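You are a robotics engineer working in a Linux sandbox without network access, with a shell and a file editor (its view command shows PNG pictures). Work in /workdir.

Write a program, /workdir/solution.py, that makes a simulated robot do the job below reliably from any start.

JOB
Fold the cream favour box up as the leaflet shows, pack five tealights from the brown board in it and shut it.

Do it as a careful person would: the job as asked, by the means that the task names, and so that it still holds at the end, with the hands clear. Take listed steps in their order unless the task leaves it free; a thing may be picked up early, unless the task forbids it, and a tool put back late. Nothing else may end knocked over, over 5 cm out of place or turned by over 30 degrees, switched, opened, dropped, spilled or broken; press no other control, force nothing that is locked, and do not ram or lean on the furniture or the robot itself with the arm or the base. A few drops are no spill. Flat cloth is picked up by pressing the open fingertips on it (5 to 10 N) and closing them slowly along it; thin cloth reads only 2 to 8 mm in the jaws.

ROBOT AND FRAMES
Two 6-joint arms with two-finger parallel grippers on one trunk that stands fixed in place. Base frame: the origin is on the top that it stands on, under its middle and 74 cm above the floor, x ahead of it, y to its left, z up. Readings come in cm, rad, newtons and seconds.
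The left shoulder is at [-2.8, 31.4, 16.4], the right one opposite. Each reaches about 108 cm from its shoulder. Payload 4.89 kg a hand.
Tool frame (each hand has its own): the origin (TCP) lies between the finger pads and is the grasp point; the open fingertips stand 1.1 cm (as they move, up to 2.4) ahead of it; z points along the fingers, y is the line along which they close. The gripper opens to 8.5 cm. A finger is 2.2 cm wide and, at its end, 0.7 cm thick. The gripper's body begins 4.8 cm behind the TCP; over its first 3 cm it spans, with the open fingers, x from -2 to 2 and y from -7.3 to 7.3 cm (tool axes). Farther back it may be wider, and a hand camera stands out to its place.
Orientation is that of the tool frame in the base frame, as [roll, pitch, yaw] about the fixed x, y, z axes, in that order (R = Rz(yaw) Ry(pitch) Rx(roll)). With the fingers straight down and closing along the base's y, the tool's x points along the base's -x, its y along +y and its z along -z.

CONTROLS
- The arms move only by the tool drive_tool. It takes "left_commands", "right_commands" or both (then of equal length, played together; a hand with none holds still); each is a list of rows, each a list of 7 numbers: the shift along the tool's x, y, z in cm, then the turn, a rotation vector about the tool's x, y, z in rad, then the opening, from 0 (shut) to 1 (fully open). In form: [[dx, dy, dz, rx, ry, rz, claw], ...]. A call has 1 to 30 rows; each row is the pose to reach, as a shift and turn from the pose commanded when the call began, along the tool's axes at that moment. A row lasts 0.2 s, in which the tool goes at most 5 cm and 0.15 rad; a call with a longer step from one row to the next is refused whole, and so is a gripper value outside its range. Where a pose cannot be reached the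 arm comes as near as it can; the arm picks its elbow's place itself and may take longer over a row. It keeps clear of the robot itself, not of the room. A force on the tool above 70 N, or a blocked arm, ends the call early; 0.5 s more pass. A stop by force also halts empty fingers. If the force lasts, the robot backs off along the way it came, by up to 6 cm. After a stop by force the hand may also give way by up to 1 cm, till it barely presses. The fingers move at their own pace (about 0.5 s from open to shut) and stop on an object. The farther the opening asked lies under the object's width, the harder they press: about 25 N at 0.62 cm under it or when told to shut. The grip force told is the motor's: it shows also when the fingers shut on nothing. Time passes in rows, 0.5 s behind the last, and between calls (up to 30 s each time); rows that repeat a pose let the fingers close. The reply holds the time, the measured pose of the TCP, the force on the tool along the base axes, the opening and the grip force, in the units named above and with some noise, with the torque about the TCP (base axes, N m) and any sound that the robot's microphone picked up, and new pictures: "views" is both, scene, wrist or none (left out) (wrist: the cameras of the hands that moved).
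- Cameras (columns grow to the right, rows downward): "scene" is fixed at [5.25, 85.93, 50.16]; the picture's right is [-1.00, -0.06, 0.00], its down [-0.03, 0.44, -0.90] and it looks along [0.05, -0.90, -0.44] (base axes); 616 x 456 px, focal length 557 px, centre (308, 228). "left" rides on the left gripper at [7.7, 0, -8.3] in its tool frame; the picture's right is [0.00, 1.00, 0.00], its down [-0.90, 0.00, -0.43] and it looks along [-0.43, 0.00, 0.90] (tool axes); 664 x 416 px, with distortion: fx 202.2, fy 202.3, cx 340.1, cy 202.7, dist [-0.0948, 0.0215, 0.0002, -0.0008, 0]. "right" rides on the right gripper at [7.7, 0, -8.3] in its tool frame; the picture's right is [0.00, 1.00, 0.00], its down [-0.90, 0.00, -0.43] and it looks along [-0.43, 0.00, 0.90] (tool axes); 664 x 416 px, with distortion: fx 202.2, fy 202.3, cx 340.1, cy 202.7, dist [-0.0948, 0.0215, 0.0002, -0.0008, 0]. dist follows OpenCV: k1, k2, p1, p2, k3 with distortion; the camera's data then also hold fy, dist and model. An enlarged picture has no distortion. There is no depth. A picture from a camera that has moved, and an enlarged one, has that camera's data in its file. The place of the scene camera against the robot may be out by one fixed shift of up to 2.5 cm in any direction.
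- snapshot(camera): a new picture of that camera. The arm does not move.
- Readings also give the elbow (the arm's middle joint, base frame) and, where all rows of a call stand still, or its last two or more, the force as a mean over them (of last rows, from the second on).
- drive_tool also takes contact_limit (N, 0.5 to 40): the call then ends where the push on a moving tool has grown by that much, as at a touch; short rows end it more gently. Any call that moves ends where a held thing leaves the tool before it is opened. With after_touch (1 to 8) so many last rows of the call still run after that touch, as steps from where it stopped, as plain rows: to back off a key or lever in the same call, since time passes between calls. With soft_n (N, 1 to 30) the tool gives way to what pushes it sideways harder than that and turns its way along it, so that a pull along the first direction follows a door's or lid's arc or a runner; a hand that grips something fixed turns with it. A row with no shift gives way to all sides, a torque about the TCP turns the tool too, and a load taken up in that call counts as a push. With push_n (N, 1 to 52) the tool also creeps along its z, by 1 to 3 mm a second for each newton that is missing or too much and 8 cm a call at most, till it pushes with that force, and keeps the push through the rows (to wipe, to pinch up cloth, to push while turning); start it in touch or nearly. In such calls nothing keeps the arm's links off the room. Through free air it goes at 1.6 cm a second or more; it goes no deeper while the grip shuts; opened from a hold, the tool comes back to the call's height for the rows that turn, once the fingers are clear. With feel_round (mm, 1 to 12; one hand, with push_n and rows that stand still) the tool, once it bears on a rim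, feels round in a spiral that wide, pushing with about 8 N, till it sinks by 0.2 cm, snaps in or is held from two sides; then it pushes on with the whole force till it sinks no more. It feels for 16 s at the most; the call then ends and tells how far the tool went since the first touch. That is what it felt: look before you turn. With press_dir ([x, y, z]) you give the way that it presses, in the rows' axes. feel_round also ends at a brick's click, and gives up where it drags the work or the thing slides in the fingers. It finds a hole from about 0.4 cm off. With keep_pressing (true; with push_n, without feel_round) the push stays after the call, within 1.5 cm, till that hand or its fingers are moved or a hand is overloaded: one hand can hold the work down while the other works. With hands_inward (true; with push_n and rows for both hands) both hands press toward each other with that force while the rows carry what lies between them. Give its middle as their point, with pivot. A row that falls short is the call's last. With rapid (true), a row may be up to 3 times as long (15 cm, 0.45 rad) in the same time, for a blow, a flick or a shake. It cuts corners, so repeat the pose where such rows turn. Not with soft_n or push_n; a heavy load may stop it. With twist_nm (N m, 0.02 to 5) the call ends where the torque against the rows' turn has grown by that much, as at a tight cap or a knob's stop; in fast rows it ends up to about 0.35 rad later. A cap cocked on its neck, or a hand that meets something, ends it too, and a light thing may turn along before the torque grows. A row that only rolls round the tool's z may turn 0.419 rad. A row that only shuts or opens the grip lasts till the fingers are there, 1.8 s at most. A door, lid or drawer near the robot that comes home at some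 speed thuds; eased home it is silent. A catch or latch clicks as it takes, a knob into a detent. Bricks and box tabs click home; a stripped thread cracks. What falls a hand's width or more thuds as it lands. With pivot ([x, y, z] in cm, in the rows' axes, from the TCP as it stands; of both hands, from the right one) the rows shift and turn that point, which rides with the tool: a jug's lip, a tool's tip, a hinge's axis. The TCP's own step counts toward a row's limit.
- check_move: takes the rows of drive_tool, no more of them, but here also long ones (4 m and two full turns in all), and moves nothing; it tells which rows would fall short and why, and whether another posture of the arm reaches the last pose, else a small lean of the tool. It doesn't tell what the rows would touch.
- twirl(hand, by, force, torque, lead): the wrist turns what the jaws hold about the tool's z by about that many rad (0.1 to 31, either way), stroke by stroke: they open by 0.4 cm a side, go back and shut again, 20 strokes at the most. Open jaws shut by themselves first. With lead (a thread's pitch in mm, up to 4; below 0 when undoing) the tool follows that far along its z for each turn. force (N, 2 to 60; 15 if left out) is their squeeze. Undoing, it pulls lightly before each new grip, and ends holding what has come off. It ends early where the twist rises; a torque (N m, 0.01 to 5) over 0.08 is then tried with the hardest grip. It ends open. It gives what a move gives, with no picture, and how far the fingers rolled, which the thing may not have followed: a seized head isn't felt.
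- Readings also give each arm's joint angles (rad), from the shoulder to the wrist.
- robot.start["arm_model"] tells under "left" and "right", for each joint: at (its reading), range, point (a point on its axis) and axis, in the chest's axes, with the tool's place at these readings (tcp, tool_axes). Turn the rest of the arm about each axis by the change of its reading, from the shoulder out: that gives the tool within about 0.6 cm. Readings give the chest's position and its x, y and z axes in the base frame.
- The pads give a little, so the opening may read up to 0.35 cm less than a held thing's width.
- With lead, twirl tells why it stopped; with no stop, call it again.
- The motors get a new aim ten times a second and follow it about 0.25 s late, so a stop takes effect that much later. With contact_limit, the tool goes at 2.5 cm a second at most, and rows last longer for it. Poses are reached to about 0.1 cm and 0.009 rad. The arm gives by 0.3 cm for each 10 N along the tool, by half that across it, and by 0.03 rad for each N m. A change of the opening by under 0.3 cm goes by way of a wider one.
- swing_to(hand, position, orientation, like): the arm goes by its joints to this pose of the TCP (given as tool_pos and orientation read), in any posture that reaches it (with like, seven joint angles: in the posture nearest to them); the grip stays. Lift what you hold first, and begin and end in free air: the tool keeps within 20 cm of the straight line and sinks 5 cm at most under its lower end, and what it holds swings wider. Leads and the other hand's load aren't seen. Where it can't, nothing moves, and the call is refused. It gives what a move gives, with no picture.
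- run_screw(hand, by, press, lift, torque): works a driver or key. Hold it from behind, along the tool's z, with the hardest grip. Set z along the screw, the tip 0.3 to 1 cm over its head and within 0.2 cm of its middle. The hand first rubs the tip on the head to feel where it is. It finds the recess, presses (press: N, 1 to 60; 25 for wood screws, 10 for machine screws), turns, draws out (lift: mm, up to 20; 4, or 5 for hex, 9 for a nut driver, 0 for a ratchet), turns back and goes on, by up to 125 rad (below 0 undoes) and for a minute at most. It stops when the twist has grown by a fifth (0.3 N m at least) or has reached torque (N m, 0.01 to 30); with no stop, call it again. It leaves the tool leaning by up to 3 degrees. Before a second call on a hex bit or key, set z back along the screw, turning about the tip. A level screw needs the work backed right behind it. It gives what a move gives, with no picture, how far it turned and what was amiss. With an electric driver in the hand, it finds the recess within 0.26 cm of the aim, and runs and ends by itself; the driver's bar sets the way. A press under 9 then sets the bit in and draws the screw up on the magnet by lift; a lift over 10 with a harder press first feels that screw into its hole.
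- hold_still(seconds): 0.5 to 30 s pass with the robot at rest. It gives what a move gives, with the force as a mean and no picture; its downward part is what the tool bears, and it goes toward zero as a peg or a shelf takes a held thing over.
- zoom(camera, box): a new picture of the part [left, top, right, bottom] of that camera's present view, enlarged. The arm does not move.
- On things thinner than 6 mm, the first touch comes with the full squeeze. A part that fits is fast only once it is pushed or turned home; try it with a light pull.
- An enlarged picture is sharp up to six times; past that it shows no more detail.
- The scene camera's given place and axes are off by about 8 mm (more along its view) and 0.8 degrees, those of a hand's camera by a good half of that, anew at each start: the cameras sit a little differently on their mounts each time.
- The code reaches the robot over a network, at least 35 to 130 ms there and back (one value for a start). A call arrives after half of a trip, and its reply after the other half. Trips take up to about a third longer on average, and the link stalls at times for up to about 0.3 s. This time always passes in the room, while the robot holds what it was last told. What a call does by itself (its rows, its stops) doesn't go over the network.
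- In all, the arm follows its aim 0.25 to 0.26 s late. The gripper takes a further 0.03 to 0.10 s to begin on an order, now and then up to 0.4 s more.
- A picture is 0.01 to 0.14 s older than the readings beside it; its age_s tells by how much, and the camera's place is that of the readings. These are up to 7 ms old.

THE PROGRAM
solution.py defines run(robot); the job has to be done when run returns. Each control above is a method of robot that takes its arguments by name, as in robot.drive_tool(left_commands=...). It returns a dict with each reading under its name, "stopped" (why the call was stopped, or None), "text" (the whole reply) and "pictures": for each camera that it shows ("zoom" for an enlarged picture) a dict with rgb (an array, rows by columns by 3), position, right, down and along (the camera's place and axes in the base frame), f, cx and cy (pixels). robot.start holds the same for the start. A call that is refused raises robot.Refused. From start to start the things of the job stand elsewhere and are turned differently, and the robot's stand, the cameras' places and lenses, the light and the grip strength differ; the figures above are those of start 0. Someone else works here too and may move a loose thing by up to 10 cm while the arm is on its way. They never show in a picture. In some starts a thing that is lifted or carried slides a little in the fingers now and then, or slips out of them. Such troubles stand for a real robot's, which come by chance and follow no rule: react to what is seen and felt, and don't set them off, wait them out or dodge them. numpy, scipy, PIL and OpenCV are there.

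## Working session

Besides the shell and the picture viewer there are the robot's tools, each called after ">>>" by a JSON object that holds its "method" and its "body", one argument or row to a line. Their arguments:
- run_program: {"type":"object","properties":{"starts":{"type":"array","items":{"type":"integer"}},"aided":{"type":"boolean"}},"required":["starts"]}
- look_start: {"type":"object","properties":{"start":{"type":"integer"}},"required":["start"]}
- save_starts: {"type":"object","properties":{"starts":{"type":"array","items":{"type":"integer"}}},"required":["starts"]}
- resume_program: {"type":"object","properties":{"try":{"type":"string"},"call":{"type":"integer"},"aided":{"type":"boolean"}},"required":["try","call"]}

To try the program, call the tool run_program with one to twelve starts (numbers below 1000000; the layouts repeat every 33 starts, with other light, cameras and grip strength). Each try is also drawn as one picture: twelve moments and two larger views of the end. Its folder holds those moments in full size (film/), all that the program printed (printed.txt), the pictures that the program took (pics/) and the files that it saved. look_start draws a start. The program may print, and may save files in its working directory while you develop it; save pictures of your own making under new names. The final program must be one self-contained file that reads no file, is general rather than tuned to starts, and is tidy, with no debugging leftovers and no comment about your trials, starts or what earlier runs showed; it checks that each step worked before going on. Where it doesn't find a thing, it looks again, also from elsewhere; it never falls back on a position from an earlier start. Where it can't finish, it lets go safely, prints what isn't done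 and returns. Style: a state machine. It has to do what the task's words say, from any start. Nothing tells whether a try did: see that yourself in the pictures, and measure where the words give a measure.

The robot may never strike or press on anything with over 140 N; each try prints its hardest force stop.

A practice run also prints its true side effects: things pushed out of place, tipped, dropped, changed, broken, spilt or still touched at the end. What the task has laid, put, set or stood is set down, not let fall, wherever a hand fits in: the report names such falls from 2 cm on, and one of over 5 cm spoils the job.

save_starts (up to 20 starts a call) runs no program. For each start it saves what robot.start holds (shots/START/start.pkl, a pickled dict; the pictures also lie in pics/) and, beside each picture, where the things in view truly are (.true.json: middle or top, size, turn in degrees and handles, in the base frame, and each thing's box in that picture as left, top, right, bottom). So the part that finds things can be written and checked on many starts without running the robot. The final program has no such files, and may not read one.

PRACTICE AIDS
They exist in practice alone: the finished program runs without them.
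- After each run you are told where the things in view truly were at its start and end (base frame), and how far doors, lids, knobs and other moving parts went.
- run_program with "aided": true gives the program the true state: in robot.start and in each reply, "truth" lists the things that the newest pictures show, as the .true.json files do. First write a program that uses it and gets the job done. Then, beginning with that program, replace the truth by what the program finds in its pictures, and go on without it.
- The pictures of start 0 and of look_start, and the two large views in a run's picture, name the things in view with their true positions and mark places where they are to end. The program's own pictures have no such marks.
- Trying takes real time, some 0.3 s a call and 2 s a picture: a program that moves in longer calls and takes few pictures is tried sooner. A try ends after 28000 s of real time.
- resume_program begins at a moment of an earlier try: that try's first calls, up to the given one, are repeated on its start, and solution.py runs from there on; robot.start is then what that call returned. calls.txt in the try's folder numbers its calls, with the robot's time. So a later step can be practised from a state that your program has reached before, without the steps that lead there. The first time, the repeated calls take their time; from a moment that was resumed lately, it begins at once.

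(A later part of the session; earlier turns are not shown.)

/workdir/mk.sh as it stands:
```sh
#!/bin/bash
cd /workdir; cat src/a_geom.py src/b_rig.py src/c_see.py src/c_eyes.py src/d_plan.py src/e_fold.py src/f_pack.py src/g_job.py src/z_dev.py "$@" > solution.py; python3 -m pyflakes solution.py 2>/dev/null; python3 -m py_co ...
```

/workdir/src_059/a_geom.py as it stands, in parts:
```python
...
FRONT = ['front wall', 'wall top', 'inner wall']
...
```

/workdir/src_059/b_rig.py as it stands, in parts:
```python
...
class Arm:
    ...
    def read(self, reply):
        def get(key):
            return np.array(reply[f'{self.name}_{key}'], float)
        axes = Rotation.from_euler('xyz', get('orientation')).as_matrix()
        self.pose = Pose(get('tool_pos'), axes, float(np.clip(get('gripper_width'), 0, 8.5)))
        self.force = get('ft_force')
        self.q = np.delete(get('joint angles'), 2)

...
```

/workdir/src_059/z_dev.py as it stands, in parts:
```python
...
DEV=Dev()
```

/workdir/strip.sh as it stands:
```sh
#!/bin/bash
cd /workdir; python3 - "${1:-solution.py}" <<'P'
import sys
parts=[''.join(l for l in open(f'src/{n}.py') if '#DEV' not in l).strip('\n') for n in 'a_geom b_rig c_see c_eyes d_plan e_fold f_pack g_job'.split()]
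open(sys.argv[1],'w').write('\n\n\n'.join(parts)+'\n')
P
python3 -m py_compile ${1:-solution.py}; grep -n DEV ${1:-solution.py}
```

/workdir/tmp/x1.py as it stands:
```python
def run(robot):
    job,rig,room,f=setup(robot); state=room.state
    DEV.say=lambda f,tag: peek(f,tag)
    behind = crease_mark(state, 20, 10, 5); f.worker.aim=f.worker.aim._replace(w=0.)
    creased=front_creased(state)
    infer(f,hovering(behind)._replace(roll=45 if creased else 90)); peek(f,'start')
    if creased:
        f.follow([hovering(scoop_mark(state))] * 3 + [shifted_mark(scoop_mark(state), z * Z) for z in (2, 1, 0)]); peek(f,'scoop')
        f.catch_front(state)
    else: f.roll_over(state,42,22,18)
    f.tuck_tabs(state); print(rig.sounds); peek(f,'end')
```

```bash
cd /workdir; cat src/d_plan.py; cat src/g_job.py; cat src/z_dev.py
```

```text
# ---------------------------------------------------------------- planning the folds
# A Mark says where the working fingertip's leading corner is to be, in the box frame.

Mark = namedtuple('Mark', 'point state width normal roll lean', defaults=(0., None, 0., 0.))
HOVER, WALL_HEIGHT, WALL_MIDDLE = 9, 5.6, -6.7
# How far a panel is bent, and where it then comes to rest.
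BENDS = {**dict.fromkeys(SIDES, (161, 90)), **dict.fromkeys(EARS, (150, 87)),
         **dict.fromkeys(WINGS, (166, 92)), 'flap': (133, 76)}
LID_FLAT = {'back wall': 0, 'lid': 0}
SPAN = 4.2  # the opening that takes in the front wall and the half bent inner wall
FLAP_IN = 115  # bent so far, the flap passes well inside the front wall


def shifted_mark(mark, step):
    return mark._replace(point=mark.point + step)


def hovering(mark):
    return mark._replace(point=np.r_[mark.point[:2], max(HOVER, mark.point[2] + 3)])


class Task:
    """Something to do at the box. A stance is a vector of the choices left free, within self.bounds;
    self.swept are the box's points during the work."""

    leeway = 1.5  # added to the gap round the swept points

    def clearance(self, room, side, place, stances, floor):
        """The smallest gap that each stance leaves; those under floor need not be exact."""
        raise NotImplementedError

    def plan(self, room, place, rng):
        """The best (clearance, stance, working side) with the box at a place."""
        swept, best = room.box_gap(place[None], self.swept)[0] + self.leeway, (-20, None, 0)
        for side in (1, -1) if place[1] > 0 else (-1, 1):
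            if best[0] < min(1.9, swept) > 0:
                found = search(lambda stances, floor: self.clearance(room, side, place, stances, floor),
                               *self.bounds, rng, [600] + [160] * 11, 2.2, -5)
                best = max(best, (min(found[0], swept), found[1], side), key=lambda option: option[0])
        return best


class Ways:
    """Where the box can be slid to: a grid of places round the present one, and the cost of getting
    to each. The flat blank, which is dragged under the fingertips, cannot be turned."""

    def __init__(self, room):
        self.room, self.maps = room, {}
        turns = np.arange(-180, 181, 6) if standing_sides(room.state) else [0]
        self.places = room.box + vec(*np.meshgrid(1.5 * np.arange(-16, 17), 1.5 * np.arange(-24, 25), turns, indexing='ij'))
        self.here = 16, 24, len(turns) // 2
        gap = np.minimum(self.gaps(box_points(room.state)), room.table_gap(self.places) - 7)
        step = np.where(gap > min(.3, gap[self.here] - .3), 1 + 3 * np.maximum(1.5 - gap, 0), np.inf)
        self.cost = np.full(gap.shape, np.inf)
        self.cost[self.here] = 0
        for _ in range(60):
            self.cost = np.minimum(self.cost, ndimage.minimum_filter(self.cost, 3, mode='nearest') + step)

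    def gaps(self, points):
        """The room round these points of the box at every place, read from a half-centimetre map of each level."""
        levels, steps = np.round(points[:, 2]), np.arange(-140, 141) / 2
        cells = (self.room.box * [1, 1, 0] + vec(*np.meshgrid(steps, steps, indexing='ij'), 0)).reshape(-1, 3)
        for z in set(levels) - set(self.maps):
            self.maps[z] = self.room.box_gap(cells, z * Z[None]).reshape(len(steps), -1)
        indices = np.round(2 * to_world(self.places[0, 0] * Z, points)[..., :2]).astype(int) + 140
        return np.dstack([least(*(self.maps[z][i - 48:i + 49:3, j - 72:j + 73:3] for (i, j), z in zip(turned, levels)))
                          for turned in indices])

    def way_to(self, index):
        way, neighbours = [np.array(index)], np.indices((3, 3, 3)).reshape(3, -1).T - 1
        while self.cost[tuple(way[-1])] > 0:
            near = np.clip(way[-1] + neighbours, 0, np.subtract(self.cost.shape, 1))
            way.append(near[np.argmin(self.cost[tuple(near.T)] + .01 * norm(near - self.here))])
        return self.places[tuple(np.array(way[::-1]).T)]

    def choices(self, task):
        """Ways to places worth trying for a task: near, roomy and well ahead of the robot, and unlike those tried."""
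        x, y, _ = components(self.places)
        gap, index = self.gaps(task.swept) + task.leeway, self.here
        badness = np.where(gap < 1, np.inf, .04 * self.cost + .2 * np.maximum(22 - x, 0)
                           + .1 * np.maximum(abs(y) - 6, 0) + 2 * np.maximum(2.3 - gap, 0))
        while True:
            distance = norm((self.places - self.places[index]) * [1, 1, .25])
            badness += np.where(distance < 2.5, np.inf, 2 * np.maximum(1 - distance / 14, 0))
            index = np.unravel_index(badness.argmin(), badness.shape)
            if np.isinf(badness[index]):
                return
            yield self.way_to(index)


class Fold(Task):
    """A two-handed fold. Its stance: where along the edge the finger works, its lean outward and
    sideways, its roll; where the other hand presses, its lean and roll."""

    def __init__(self, name, out, marks, along=(0, 0), hold=(-6.5, 6.5, -4.5, 4.5), lean=(-10, -2),
                 rolls=(90, 270), offset=5., on_wall=False, guided=()):
        self.name, self.out, self.across = name, out, cross(Z, out)
        self.marks, self.held = marks + [mark for mark, _ in guided], len(marks)
        self.guides = [point for _, point in guided]
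        self.rolls, self.offset, self.on_wall = np.array(rolls, float), offset, on_wall
        self.hover = 5 if on_wall else HOVER
        self.bounds = np.array([along, lean, (-25, 25), (0, len(rolls) - .001), hold[:2], hold[2:],
                                (-.6, .6), (-.6, -.3 if on_wall else .6), (-180, 180)], float).T
        shapes = [box_points(mark.state) for mark in self.marks]
        self.swept = thinned(np.concatenate(shapes))
        self.shapes = [raised(shape) for shape in shapes]
        edges = thinned(np.concatenate(self.shapes[:self.held]))
        self.swept_held = raised(edges, 6.5) if on_wall else thinned(raised(np.r_[edges, edges * [1, 1, .6]]))

    def work(self, stance, mark):
        """The working hand's pose. As it rolls for a pinch, it also comes upright."""
        tilt = np.tan(np.radians(stance[..., 1:3] * [1 - mark.roll / 90, 1] + [mark.lean, 0]))
        roll = self.rolls[stance[..., 3].astype(int)] + mark.roll * np.sign(stance[..., 3] - 2)
        R = frame(-Z - tilt @ [self.out, self.across], rot_z(roll) @ self.out)
        corners = TIP_CORNERS @ np.swapaxes(R, -1, -2)
        if mark.normal is None:
            lead = np.take_along_axis(corners, (corners @ (self.out + Z)).argmin(-1)[..., None, None], -2)[..., 0, :]
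            lead = lead - mark.width / 2 * R[..., 1] * np.sign(R[..., 1] @ self.out)[..., None]
        else:
            reach = (corners @ mark.normal).max(-1) + np.maximum(0, -2 * R[..., 2] @ mark.normal)
            lead = reach[..., None] * mark.normal
        return tip_at(mark.point - lead + stance[..., :1] * abs(self.across), R, mark.width)

    @staticmethod
    def other_tip(stance, toward):
        """The other hand's axes, and its fingertip's corner that leads in a direction."""
        R = frame(-vec(stance[..., 6], stance[..., 7], 1), rot_z(stance[..., 8]) @ Y)
        corners = TIP_CORNERS @ np.swapaxes(R, -1, -2)
        return R, np.take_along_axis(corners, (corners @ toward).argmax(-1)[..., None, None], -2)[..., 0, :]

    def hold(self, stance, height=0.):
        """The other hand's pose as it presses on flat card, or with its lowest corner on the front wall."""
        R, lowest = self.other_tip(stance, -Z)
        point = vec(stance[..., 4], stance[..., 5], (WALL_HEIGHT if self.on_wall else CARD) + height)
        return tip_at(point - lowest * [0, self.on_wall, 1], R, 0.)

    def guide(self, stance, point):
        """The other hand's pose as it pushes the lid's flap inward."""
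        R, lead = self.other_tip(stance, Y - .2 * Z)
        return tip_at(point + stance[..., 4:5] * X - lead * [0, 1, 1], R, 0.)

    @staticmethod
    def reach(room, side, place, pose, shape, last):
        """An arm's spheres at a pose, the room round them, and its last joint's angle."""
        q, usable = inverse(side, pose_at(place, pose))
        spheres = forward(side, q, pose.w)[1]
        card = to_world(place, shape)
        hand = gaps(spheres[:, HAND:last], RADII[HAND:last], card, 0)
        gap = least(room.arm_gap(spheres), room.light_gap(spheres), shoulder_gap(spheres, card),
                    2 * hand if last is None else hand + 2)
        return spheres, np.where(usable, gap, -20), q[:, 5]

    def clearance(self, room, side, place, stances, floor):
        lean = norm(stances[:, 6:8])
        cost = .15 * lean ** 2 + 1e-4 * stances[:, 2] ** 2
        line = (self.marks[0].point + stances[:, :1] * abs(self.across)) @ self.across
        holder, gap, _ = self.reach(room, -side, place, self.hold(stances), self.swept_held, None)
        gap = least(gap, 2.5, 9 - 10 * lean, 2 + self.offset - abs(stances[:, 4:6] @ self.across[:2] - line))
        gap = np.minimum(gap, self.reach(room, -side, place, self.hold(stances, self.hover), self.shapes[0], None)[1] + .7)
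        gap = np.minimum(gap, room.table_gap(pose_at(place, self.hold(stances)).p) - .5)
        if self.marks[0].point[2] < 1:
            pose = pose_at(place, self.work(stances, self.marks[0]))
            tip = pose.p + tip_length(0) * pose.R[..., 2]
            gap = least(gap, room.table_gap(tip) - .5, 2 * (room.board_gap(tip) - 1.8))
        rows, rolls = np.arange(len(stances)), np.zeros(len(stances))
        for i, (mark, shape) in enumerate(zip(self.marks, self.shapes)):
            rows = rows[gap[rows] - cost[rows] > floor]
            if len(rows):
                worker, free, roll = self.reach(room, side, place, self.work(stances[rows], mark), shape, TIPS)
                free, rolls[rows] = np.where(i * abs(roll - rolls[rows]) > i * 3.2, -20, free), roll
                if i >= self.held:
                    holder[rows], room_left, _ = self.reach(
                        room, -side, place, self.guide(stances[rows], self.guides[i - self.held]), shape, TIPS)
                    free = np.minimum(free, room_left)
                gap[rows] = least(gap[rows], free, arm_gap(worker, holder[rows]))
        return gap - cost


class Edge:
    """Marks for a finger that works at the free edge of a panel. Under upright the edge rests against
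    the finger's side, past upright the fingertip bears on the panel's outer face."""

    def __init__(self, name, state):
        self.name, self.state, self.panel = name, state, PANELS[name]

    def bent(self, angle, wall):
        if self.name == 'inner wall':
            return {**self.state, 'front wall': wall, 'wall top': angle * .55, 'inner wall': angle * .45}
        if self.name == 'lid':
            return {**self.state, 'back wall': wall, 'lid': angle}
        state = {**self.state, self.name: angle}
        if self.name.endswith('side') and angle > 135:
            state.update({ear: 2 * (135 - angle) for ear in PANELS if PANELS[ear].parent == self.name})
        return state

    def __call__(self, angle, wall=0., overlap=1.1, push=0.):
        state, panel = self.bent(angle, wall), self.panel
        past = angle + wall > 90
        point = folded(self.name, panel.hinge + (panel.length - overlap * past) * panel.out, state)
        if not past:
            point[2] = max(point[2] - overlap, .1 if angle and overlap > .5 else -.1)
        return Mark(point - push * panel.out, state)


def flap_fold(name, state):
    edge, now, top = Edge(name, {**state, **LID_FLAT} if name in LID_FLAPS else state), state.get(name, 0), BENDS[name][0]
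    marks = [edge(now, push=-1), edge(60), edge(110), edge(top), hovering(edge(now, push=-1)), hovering(edge(75, push=-1))]
    along = (18.7, 20.7) if name.endswith('wing') else (-5, 5)
    hold = (-6.5, 6.5, -4.5, 4.5) if name.endswith('side') else (-6, 6, 13.5, 22)
    return Fold(name, edge.panel.out, marks, along, hold)


class PinchFold(Fold):
    """The fingers hold a standing panel from above, at a point of the blank, and turn with it."""

    def __init__(self, name, panel, point, up, state, angles, **options):
        self.panel, self.point, self.up, self.state = panel, point + CARD / 2 * Z, up, state
        self.now, self.top, self.rest = angles
        self.loose = self.mark(self.rest, 2.5)
        self.clear = shifted_mark(self.loose, -3 * self.loose.normal[:, 2])
        marks = [self.mark(self.now, 2.5), *(self.mark(angle) for angle in np.linspace(self.now, self.top, 5)[1:]),
                 hovering(self.mark(self.now, 2.5)), hovering(self.clear), self.loose]
        super().__init__(name, up, marks, lean=(0, 0), rolls=(0, 180), offset=30, **options)

    def bent(self, angle):
        return {**self.state, self.name: angle}

    def mark(self, angle, width=0.):
        state = self.bent(angle)
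        point, higher, beside = folded(self.panel, [self.point, self.point + self.up, self.point + Z], state)
        return Mark(point, state, width, frame(point - higher, beside - point))

    def work(self, stance, mark):
        lean = frame(vec(sind(stance[..., 2]), 0, cosd(stance[..., 2])), Y)
        R = mark.normal @ lean @ rot_z(self.rolls[stance[..., 3].astype(int)])
        return tip_at(mark.point, R, CARD)._replace(w=mark.width)


class EarFold(PinchFold):
    """Held like this, an ear does not push its side over."""

    def __init__(self, name, state):
        self.name, self.side = name, PANELS[name].parent
        up = PANELS[self.side].out
        hold = (-6.5, 6.5, -4.5, 10) if 'front' in name else (-6.5, 6.5, -10, 4.5)
        super().__init__(name, name, 11.7 * up + 10.3 * PANELS[name].out, up, state,
                         (state.get(name, 0), *BENDS[name]), hold=hold)

    def bent(self, angle):
        return {**super().bent(angle), self.side: np.interp(angle - self.now, (0, 30), (self.state[self.side], 89))}


class BackFold(PinchFold):
    """Lifts the lid by a wing. That breaks the back wall's crease, which a push on the lid would not."""

    def __init__(self, wing, state):
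        self.name, up = 'back wall', PANELS[wing].out
        super().__init__(self.name, wing, 10.3 * up + 19.6 * Y, up, state, (state.get(self.name, 0), 62, 28),
                         hold=(-7, 7, WALL_MIDDLE, WALL_MIDDLE), on_wall=True)


def crease_mark(state, *angles):
    """Shut fingers on the inner wall, so near its crease that the narrow wall top bends instead."""
    state = {**state, **dict(zip(FRONT, angles))}
    return Mark(folded('inner wall', PANELS['inner wall'].hinge - .7 * Y, state), state, roll=90)


def pinch_mark(state, y, z, width, lean=0.):
    """The inner finger's pad at (y, z), the outer one beyond the front wall."""
    return Mark(vec(0, y + .65, z), {**state, 'front wall': 90, 'wall top': 90, 'inner wall': 45}, width,
                roll=90, lean=lean)


def front_creased(state):
    wall, bend = front_angles(state)
    return wall > 25 and bend > 90


def scoop_mark(state):
    """The open fingers on either side of the ridge of a front wall that has sprung back."""
    _, y, z = folded('front wall', PANELS['wall top'].hinge, state)
    return pinch_mark(state, y + 2.9, min(z + 1.5, 6.2), SPAN, 30)._replace(state=state)


def front_fold(state):
    edge, (wall, bend) = Edge('inner wall', state), front_angles(state)
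    first, behind = edge(bend, wall, push=-1), crease_mark(state, 20, 10, 5)
    if front_creased(state):
        marks = [scoop_mark(state), hovering(scoop_mark(state))]
    else:
        marks = [first, edge(70), edge(70, 40), edge(70, 86), hovering(first)] if wall < 30 else []
        marks += [hovering(behind)._replace(roll=45), hovering(behind), behind, crease_mark(state, 90, 90, 28)]
    marks += [pinch_mark(state, -5.8, 6.2, SPAN, 30), pinch_mark(state, -2.6, 4.4, SPAN),
              pinch_mark(state, -5.8, 1, 1), hovering(pinch_mark(state, -5, 0, 3))]
    return Fold('inner wall', -Y, marks, (-2, 2), (-6.5, 6.5, 1.5, 5), (-8, -1), (90, 270, 90, 270), 6)


def lid_mark(state, lid, flap=None):
    """The finger on the closing lid; it leans away to leave room at the flap."""
    share = np.clip((lid - 15) / 25, 0, 1)
    return Edge('lid', {**state, 'flap': flap or state['flap']})(lid, 91, 1.9 + .7 * share)._replace(lean=22 * share)


def flap_point(lid, flap, distance=3.):
    return folded('flap', PANELS['flap'].hinge + distance * Y, {'back wall': 90, 'lid': lid, 'flap': flap})


def lid_fold(state):
    edge, lid, wall = Edge('lid', state), state.get('lid', 0), state.get('back wall', 0)
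    first = edge(lid, wall, 3.5, -2)
    marks = [first, edge(lid, (wall + 90) / 2, 2.5), edge(max(lid, 12), 90, 1.9), lid_mark(state, 42), hovering(first)]
    guided = [(lid_mark(state, 56), flap_point(56, 45)), (lid_mark(state, 56, FLAP_IN), flap_point(56, FLAP_IN)),
              (lid_mark(state, 74, FLAP_IN), flap_point(74, FLAP_IN, 2.1)), (lid_mark(state, 90, 90), vec(0, -11, 10)),
              (hovering(lid_mark(state, 90, 90)), vec(0, -11, 10))]
    return Fold('lid', Y, marks, (-2, 2), (-5, 5, WALL_MIDDLE, WALL_MIDDLE), offset=2.5, on_wall=True, guided=guided)

# ---------------------------------------------------------------- the job

TEALIGHTS = 5
# The least angle of a fold that is good, and of one that will do once it has been bent twice.
ENOUGH = {**dict.fromkeys(SIDES, (72, 55)), **dict.fromkeys(EARS, (72, 60)), **dict.fromkeys(WINGS, (82, 70)),
          'flap': (62, 50), 'back wall': (14, 8)}
MOST_TRIES, MOST_TROUBLES, MOST_TIME = 5, 14, 2600


class Job:
    """The state machine: each state is a method that returns the next one. Every piece of work ends in
    inspect, which looks at the result and chooses what to do next; any trouble leads to recover."""

    def __init__(self, robot):
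        self.room = Room()
        self.rig = Rig(robot, self.room)
        self.eyes = Eyes(self.rig)
        self.folder = Folder(self.rig, self.eyes)
        self.packer = Packer(self.folder)
        self.tries, self.packed = self.folder.tries, []
        self.surveys, self.just_surveyed, self.calibrated = 0, False, False

    def run(self):
        state = self.start
        while state:
            DEV.log('==', state.__name__, DEV.clock())  #DEV
            try:
                state = state()
            except Exception as trouble:
                print(f'{state.__name__}: {trouble}')
                DEV.trouble(trouble)  #DEV
                self.tries['troubles'] += 5 if 'blocked' in str(trouble) else 1
                state = self.recover

    def start(self):
        self.rig.draw_in()
        return self.survey

    def survey(self):
        """Each survey in a row looks from another place."""
        self.surveys, self.just_surveyed = self.surveys + 1, True
        views = self.eyes.survey((27, 22, 17)[self.surveys % 3])
        if not self.calibrated:
            self.eyes.calibrate(views)
            self.calibrated = True
        return self.inspect

    def inspect(self):
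        view = self.eyes.view_box(self.folder.worker)
        if not self.just_surveyed:
            self.surveys = 0
            self.eyes.confirm_room(view)
        self.just_surveyed = False
        if front_closed(self.room.state) and lid_angle(self.room.state) < 60:
            seen = self.eyes.packed_lights(view)
            hidden = [light for light in self.packed if (norm(seen - light) > 3).all()]
            self.packed = [*seen, *hidden][:max(len(seen), TEALIGHTS - len(self.room.lights))]
            DEV.log('  packed', seen.round(1).tolist(), len(hidden), len(self.room.lights))  #DEV
        return self.next_work() if self.rig.time < MOST_TIME else self.finish

    def unbent(self, names):
        return [name for name in names if self.room.state.get(name, 0) < ENOUGH[name][self.tries[name] >= 2]]

    def next_work(self):
        """The first step of the leaflet that is not done."""
        def work(step, names):
            return step if max(self.tries[name] for name in names) < MOST_TRIES else self.finish

        state = self.room.state
        if not front_closed(state):
            if self.unbent(SIDES) and not any(self.tries[name] for name in EARS):
                return work(self.fold_side, self.unbent(SIDES))
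            if self.unbent(EARS) and state.get('front wall', 0) < 30:
                return work(self.turn_ear, self.unbent(EARS))
            return work(self.fold_front, ['inner wall'])
        if not self.folder.clicked and self.tries['inner wall'] < 2:
            return self.fold_front
        if lid_angle(state) < 60:
            if self.unbent(LID_FLAPS):
                return work(self.fold_lid_flap, self.unbent(LID_FLAPS))
            if len(self.packed) < TEALIGHTS and len(self.room.lights):
                return self.pack
            if len(self.packed) < TEALIGHTS and self.surveys < 3:
                return self.survey
            if self.unbent(['back wall']) and self.tries['back wall'] < MOST_TRIES:
                return self.raise_back
        if lid_angle(state) < 150:
            return work(self.shut_lid, ['lid'])
        return self.finish if self.is_shut() else work(self.press_lid, ['pressing'])

    def is_shut(self):
        return lid_angle(self.room.state) > 172

    def fold_side(self):
        self.folder.fold_flap(self.unbent(SIDES))
        return self.inspect

    def turn_ear(self):
        self.folder.turn_ear(self.unbent(EARS))
        return self.inspect

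    def fold_front(self):
        self.folder.fold_front()
        return self.inspect

    def fold_lid_flap(self):
        self.folder.fold_flap(self.unbent(LID_FLAPS))
        return self.inspect

    def pack(self):
        spot = free_spot(self.packed)
        self.packer.pack_one(spot)
        self.packed.append(spot[1][-1])
        return self.inspect

    def raise_back(self):
        self.folder.raise_back()
        return self.inspect

    def shut_lid(self):
        self.folder.shut_lid()
        return self.settle

    def press_lid(self):
        self.folder.press_lid()
        return self.settle

    def settle(self):
        """Give the card time to spring back before it is judged."""
        self.rig.call('hold_still', seconds=20)
        return self.inspect

    def recover(self):
        """Let go of everything, the working hand first, and look at the table afresh."""
        for step in (self.packer.put_back, *(lambda arm=arm: self.rig.withdraw(arm)
                                             for arm in sorted(self.rig.arms, key=lambda arm: arm.holding))):
            try:
                step()
            except Trouble as trouble:
                print(f'recover: {trouble}')
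                DEV.log('TROUBLE in recover', str(trouble)[:300])  #DEV
        self.packer.origin = None
        if front_closed(self.room.state):
            self.room.worked |= set(LID_FLAT)
        return self.survey if self.tries['troubles'] < MOST_TROUBLES and self.rig.time < MOST_TIME else self.finish

    def finish(self):
        state = self.room.state
        undone = ([] if front_closed(state) else ['the tray is not folded']) + [
            f'the {name} is not folded' for name in LID_FLAPS if not self.tries['lid'] and self.unbent([name])]
        undone += [f'only {len(self.packed)} tealights are packed'] * (len(self.packed) < TEALIGHTS)
        undone += ['the lid is not shut'] * (not self.is_shut())
        print('Not done: ' + '; '.join(undone) if undone else 'The box is folded, packed and shut.')
        DEV.log('END', undone, DEV.clock(), dict(self.tries))  #DEV


def run(robot):
    Job(robot).run()
import pickle, time, os
np.set_printoptions(precision=2, suppress=True, linewidth=200)
class Dev:
    def __init__(s): s.f=open('log.txt','a'); s.n=0; s.truth={}; s.seen={}; s.tl=[]; s.t=0; s.k=0; s.last={}; s.text=''; s.t0=time.time(); s.rig=None
    def log(s,*a): print(*a,file=s.f,flush=True)
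    def clock(s): return f'[{s.n}] t={s.t} cpu={time.process_time():.0f} real={time.time()-s.t0:.0f}'
    def trouble(s,e):
        import traceback; s.log('TROUBLE',str(e)[:300] if isinstance(e,Trouble) else 'BUG '+traceback.format_exc())
    def extra(s,r):
        keys=('head pan','stops so far','time','left_','right_','chest','left joints','right joints','stopped in row')
        return ' | '.join(l for l in r['text'].split('\n') if not l.startswith(keys))[:200]
    def called(s,name,r):
        s.n+=1; s.t=r.get('time',s.t); s.text=r['text']
        if name=='drive_tool' and not r['stopped'] and s.extra(r): s.log('   note:',s.extra(r))
        if r.get('pictures'):
            T=r.get('truth') or []
            s.seen={t['name'].replace('cream favour ','').replace('box ','').replace('lid wing','wing').replace('lid flap','flap').replace('tuck flap','flap'):t for t in T}; s.truth.update(s.seen)
            s.tl=[t for t in T if t['name']=='tealight']
    def ang(s): return {k:t['now'] for k,t in s.seen.items() if 'now' in t}
    def place(s,n): t=s.truth[n]; return np.array([*t['centre'][:2],t['yaw']],float)
    def err(s,place):
        if 'box' not in s.seen: return ''
        e=place-s.place('box'); e[2]=(e[2]+180)%360-180; return f'e={e}'+' BADPOSE'*int(norm(e*[1,1,.25])>.45)
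    def changes(s):
        a=s.ang(); c={k:v for k,v in a.items() if abs(v-s.last.get(k,0))>1.5}; s.last.update(c); return ' '.join(f'{k}={v}' for k,v in c.items())
    def keep(s,tag,views,rig,**more):
        s.k+=1; room=rig.room; pickle.dump(dict(tag=tag,pictures={v.arm.name:v.picture for v in views},truth=s.truth,seen=list(s.seen),tl=s.tl,q=[a.q for a in rig.arms],poses=[tuple(a.pose) for a in rig.arms],
            cams={a.name:(a.camera_error,a.white) for a in rig.arms},state=dict(room.state),box=room.box,worked=room.worked,board=room.board,leaflet=room.leaflet,**more),open(f'v{s.k:03d}.pkl','wb'))
    def viewed(s,eyes,views,place,state):
        s.keep('view',views,eyes.rig,fit=(place,state),before=eyes.seen_state); tr=s.ang()
        got=' '.join(f'{k}={state.get(k,0):.0f}'+(f'/{tr[k]:.0f}'+'!!'*int(abs(tr[k]-state.get(k,0))>8) if k in tr else '') for k in PANELS if k in eyes.room.worked or abs(state.get(k,0)-eyes.seen_state.get(k,0))>5 or abs(state.get(k,0)-tr.get(k,state.get(k,0)))>8)
        s.changes(); s.log(s.clock(),f'v{s.k}',views[0].arm.name,place,s.err(place),f'q={eyes.model.quality(views,place,state):.2f}',got)
    def confirmed(s,eyes,views,place):
        s.keep('confirm',views,eyes.rig); s.log(f'  confirm v{s.k} d={place-eyes.room.box} q={eyes.model.quality(views,place,eyes.room.state):.2f}',s.err(place))
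    def lit(s,expected,lights):
        c=[np.array(t['centre']) for t in s.tl]; l=lights[norm(lights-expected).argmin()] if len(lights) else expected*np.nan
        s.log('  light d',l-expected,'e',min((l-x for x in c),key=norm) if c else '')
    def say(s,f,tag):
        a=f.worker; force=a.force@rot_z(f.room.box[2]); n=s.n; ex=s.extra(dict(text=s.text)); ch=''
        if s.verbose(tag): s.keep(tag,[f.eyes.view(a)],f.rig); ch=s.changes()
        s.log(f'  [{n}]',tag,'f',np.round([force@f.fold.out,force@f.fold.across,force[2]],1),'w',a.pose.w,'z',round(a.pose.p[2]+tip_length(a.pose.w)*a.pose.R[2,2],2),'hf',f.holder.force[2],ch,ex)
    def verbose(s,tag): return tag in ('up','crease','flat','trap','catch','shut','loose','lid 44','lid bent','lid alone','lid 91')
DEV=Dev()
```

```bash
cd /workdir; grep -n "front_angles\|def front_closed" -A4 src/a_geom.py | head -40; sed -n 245,262p runs/059_start2009/calls.txt | cut -c1-160; ls runs | tail -8; cat runs/059_start2009/printed.txt
```

```text
311:def front_angles(state):
312-    return state.get('front wall', 0), state.get('wall top', 0) + state.get('inner wall', 0)
313-
314-
315:def front_closed(state):
316:    wall, bend = front_angles(state)
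317-    return wall > 78 and bend > 155
318-
319-
320-def lid_angle(state):
245 568.4 s drive_tool
246 568.5 s snapshot
247 572.2 s drive_tool
248 576.0 s drive_tool
249 576.0 s snapshot
250 577.1 s drive_tool
251 579.4 s drive_tool
252 580.5 s drive_tool
253 581.5 s drive_tool
254 584.6 s drive_tool
255 584.7 s snapshot
256 584.8 s snapshot
257 589.0 s drive_tool
258 590.4 s drive_tool
259 591.9 s drive_tool
260 593.7 s drive_tool
261 596.6 s drive_tool
262 599.4 s drive_tool
062_start2009
063_start2009
064_start2011
065_start2011
066_start2011
067_start2009
068_start2009
069_start2009
fold_front: the inner wall does not come down
fold_front: the inner wall does not come down
fold_front: the inner wall does not come down
fold_front: the inner wall does not come down
fold_front: the inner wall does not come down
Not done: the tray is not folded; the left wing is not folded; the right wing is not folded; the flap is not folded; only 0 tealights are packed; the lid is not shut
```

```bash
cd /workdir; cat runs/069_start2009/printed.txt | cut -c1-220 | head -30; sed -n 205,258p runs/059_start2009/calls.txt | tr '\n' ';'
```

```text
stance [ -1.35  -4.   -12.82   1.5 ] offset y,z [-0.64  2.75] cost 116.55
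start [None, 56.6, 35.7] box [0. 0.] tip [-14.33  11.98] f [0. 0.] w 0.02 0.0
crease [65.9, 70.6, 40.8] box [0. 0.] tip [-5.67  5.95] f [-1.  0.] w 0.02 0.0
relax [62.3, 65.9, 40.2] box [0. 0.] tip [-5.75  6.45] f [-1.  1.] w 0.02 0.0
flat [61.7, 68.6, 48.4] box [0. 0.] tip [-5.7   5.74] f [-5. 22.] w 0.02 0.0
relax [61.8, 66.9, 40.9] box [0. 0.] tip [-5.4   6.41] f [ 0. -1.] w 0.02 0.0
flat [59.2, 67.9, 49.7] box [0. 0.] tip [-5.55  5.75] f [ 1. 23.] w 0.02 0.0
trap [61.7, 68.0, 34.6] box [0. 0.] tip [-7.75  5.64] f [-4.  8.] w 4.48 4.2
catch [91.2, 70.0, 32.1] box [-0.   0.1] tip [-4.8   5.41] f [-10.  18.] w 4.68 4.2
low [90.3, 67.0, 83.0] box [-0.1  0.2] tip [-5.58  2.35] f [-7.  6.] w 5.74 2.66
Traceback (most recent call last):
  File "solution.py", line 2203, in run
    f.tuck_tabs(state); print(rig.sounds); peek(f,'end')
    ~~~~~~~~~~~^^^^^^^
  File "solution.py", line 1740, in tuck_tabs
    self.pinch_front(state)
    ~~~~~~~~~~~~~~~~^^^^^^^
  File "solution.py", line 1725, in pinch_front
    raise Trouble('a finger is caught on the front wall')
<run_path>.Trouble: a finger is caught on the front wall
205 452.3 s drive_tool;206 455.3 s drive_tool;207 456.4 s drive_tool;208 457.8 s drive_tool;209 459.8 s drive_tool;210 466.1 s drive_tool;211 467.9 s drive_tool;212 471.3 s drive_tool;213 474.5 s drive_tool;214 475.8 s drive_tool;215 477.4 s drive_tool;216 479.1 s drive_tool;217 482.1 s drive_tool;218 484.9 s drive_tool;219 487.6 s drive_tool;220 488.9 s drive_tool;221 489.9 s drive_tool;222 491.2 s drive_tool;223 497.4 s drive_tool;224 498.4 s drive_tool;225 499.7 s drive_tool;226 505.9 s drive_tool;227 506.9 s drive_tool;228 508.2 s drive_tool;229 514.4 s drive_tool;230 521.4 s drive_tool;231 522.6 s drive_tool;232 523.6 s drive_tool;233 524.4 s drive_tool;234 526.6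 s drive_tool;235 532.4 s drive_tool;236 533.3 s drive_tool;237 535.9 s drive_tool;238 536.0 s snapshot;239 536.0 s snapshot;240 540.8 s drive_tool;241 544.4 s drive_tool;242 544.4 s snapshot;243 544.5 s snapshot;244 565.8 s drive_tool;245 568.4 s drive_tool;246 568.5 s snapshot;247 572.2 s drive_tool;248 576.0 s drive_tool;249 576.0 s snapshot;250 577.1 s drive_tool;251 579.4 s drive_tool;252 580.5 s drive_tool;253 581.5 s drive_tool;254 584.6 s drive_tool;255 584.7 s snapshot;256 584.8 s snapshot;257 589.0 s drive_tool;258 590.4 s drive_tool;
```

```bash
cd /workdir; python3 - <<'P'
s=open('tmp/x1.py').read()
s=s.replace("    DEV.say=lambda","    state.setdefault('front wall',45); print({k:state[k] for k in FRONT})\n    DEV.say=lambda")
open('tmp/x1.py','w').write(s)
P
./mk.sh tmp/xf.py tmp/x1.py
```

```text
(no output)
```

>>> {"method": "resume_program", "body": {
  "try": "059_start2009",
  "call": 256,
  "aided": true
}}

```text
start 2009: the program ran to its end; ended at 605 s after 29 calls; force stops 0; side effects: favour is still touched; picture: runs/070_start2009/film.png
truly, at the start (base frame, cm): cream favour box middle [16.7, -26.5, 0.2], turned 169.0 degrees; tealight middle [15.4, 20.0, 1.9], turned 54.0 degrees; cream favour box inside top [16.7, -26.6, 0.3], turned 169.0 degrees; tealight middle [15.8, 29.0, 1.9], turned 71.0 degrees; tealight middle [7.6, 24.9, 1.9], turned 88.0 degrees; cream favour box inner wall middle [19.6, -11.5, 0.2], turned to 0.0 degrees (shut 90.0, open 0.0); cream favour box left front ear middle [29.6, -19.5, 0.2], turned to -0.0 degrees (shut 90.0, open 0.0); cream favour box wall top middle [19.0, -14.4, 0.2], turned to -0.0 degrees (shut 90.0, open 0.0); large taped parcel middle [30.0, 83.0, 9.0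], turned 178.0 degrees; cream favour box front wall middle [18.5, -17.3, 0.2], turned to -0.0 degrees (shut 90.0, open 0.0)
truly, at the end (base frame, cm): cream favour box middle [21.5, -6.0, 0.1], turned -152.0 degrees; tealight middle [15.4, 20.0, 1.9], turned 54.0 degrees; cream favour box inside top [21.5, -6.2, 0.3], turned -152.0 degrees; tealight middle [-0.2, 29.7, 1.9], turned 122.0 degrees; tealight middle [-0.6, 20.7, 1.9], turned 105.0 degrees; tealight middle [15.8, 29.0, 1.9], turned 71.0 degrees; tealight middle [7.6, 24.9, 1.9], turned 88.0 degrees; cream favour box back wall middle [25.8, -14.2, 0.2], turned to 0.4 degrees (shut 90.0, open 0.0); cream favour box left back ear middle [29.6, -9.1, 2.8], turned to 85.8 degrees (shut 90.0, open 0.0); cream favour box right back ear middle [19.4, -14.4, 2.8], turned to 87.9 degrees (shut 90.0, open 0.0); cream favour box wall top middle [18.5, -0.4, 5.5], turned to 80.4 degrees (shut 90.0, open 0.0); cream favour box left side middle [29.1, -2.0, 2.8], turned to 90.0 degrees (shut 90.0, open 0.0); cream favour box inner wall middle [18.6, -0.7, 3.0], turned to 98.7 degrees (shut 90.0, open 0.0); cream favour box right side middle [13.8, -10.1, 2.8], turned to 90.0 degrees (shut 90.0, open 0.0); cream favour box front wall middle [18.3, -0.1, 2.8], turned to 89.5 degrees (shut 90.0, open 0.0); cream favour box right front ear middle [13.4, -3.1, 2.8], turned to 89.6 degrees (shut 90.0, open 0.0)
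truly, parts that move: cream favour box inner wall turns from 90 (shut) to 0 (open) degrees: 0 at the start, 0 to 109.3 on the way, 98.7 at the end; cream favour box left front ear turns from 90 (shut) to 0 (open) degrees: -0 at the start, -0 to 90 on the way, 89.6 at the end; cream favour box wall top turns from 90 (shut) to 0 (open) degrees: -0 at the start, -0 to 96.1 on the way, 80.4 at the end; cream favour box front wall turns from 90 (shut) to 0 (open) degrees: -0 at the start, -0 to 90.5 on the way, 89.5 at the end; cream favour box back wall turns from 90 (shut) to 0 (open) degrees: 0.2 at the start, 0.2 to 0.6 on the way, 0.4 at the end; cream favour box left back ear turns from 90 (shut) to 0 (open) degrees: 85.8 at the start, 85.8 to 85.8 on the way, 85.8 at the end; cream favour box right back ear turns from 90 (shut) to 0 (open) degrees: 87.9 at the start, 87.9 to 87.9 on the way, 87.9 at the end; cream favour box left side turns from 90 (shut) to 0 (open) degrees: 90 at the start, 90 to 90.2 on the way, 90 at the end
{'front wall': 45, 'wall top': 56.6, 'inner wall': 35.7}
stance [ -0.65  -4.   -11.6    2.5 ] offset y,z [-0.15  2.84] cost 0.1
start [None, 56.6, 35.7] box [0. 0.] tip [-14.34  11.95] f [0. 0.] w 0.0 0.0
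scoop [45.0, 75.9, 44.5] box [0. 0.] tip [-9.37  4.41] f [-0.  3.] w 4.24 4.2
catch [90.5, 68.1, 39.8] box [0. 0.] tip [-4.61  4.83] f [-1.  0.] w 4.27 4.2
low [88.7, 96.1, 58.1] box [0.  0.1] tip [-5.43  1.86] f [1. 1.] w 2.73 2.66
shut [90.0, 70.8, 109.3] box [0. 0.] tip [-6.31  1.99] f [-1. -4.] w 0.92 0.0
down [90.4, 80.1, 100.2] box [0. 0.] tip [-6.29  1.85] f [-8. 12.] w 0.97 0.65
loose [89.5, 80.4, 98.8] box [0. 0.] tip [-6.07  1.63] f [-1. -0.] w 2.68 2.7
heard: click, click
end [89.5, 80.4, 98.7] box [-0.1  0. ] tip [-4.76 10.82] f [-0.  0.] w 0.0 0.0
```

```bash
cd /workdir; sed -i 's/return wall > 25 and bend > 90/return wall > 25 and bend > 70/' src/d_plan.py; ./strip.sh; python3 -m pyflakes solution.py; wc -l solution.py; rm -rf src_071; cp -r src src_071; cp solution.py tmp/final_071.py
```

```text
2080 solution.py
python3.13: No module named pyflakes
```

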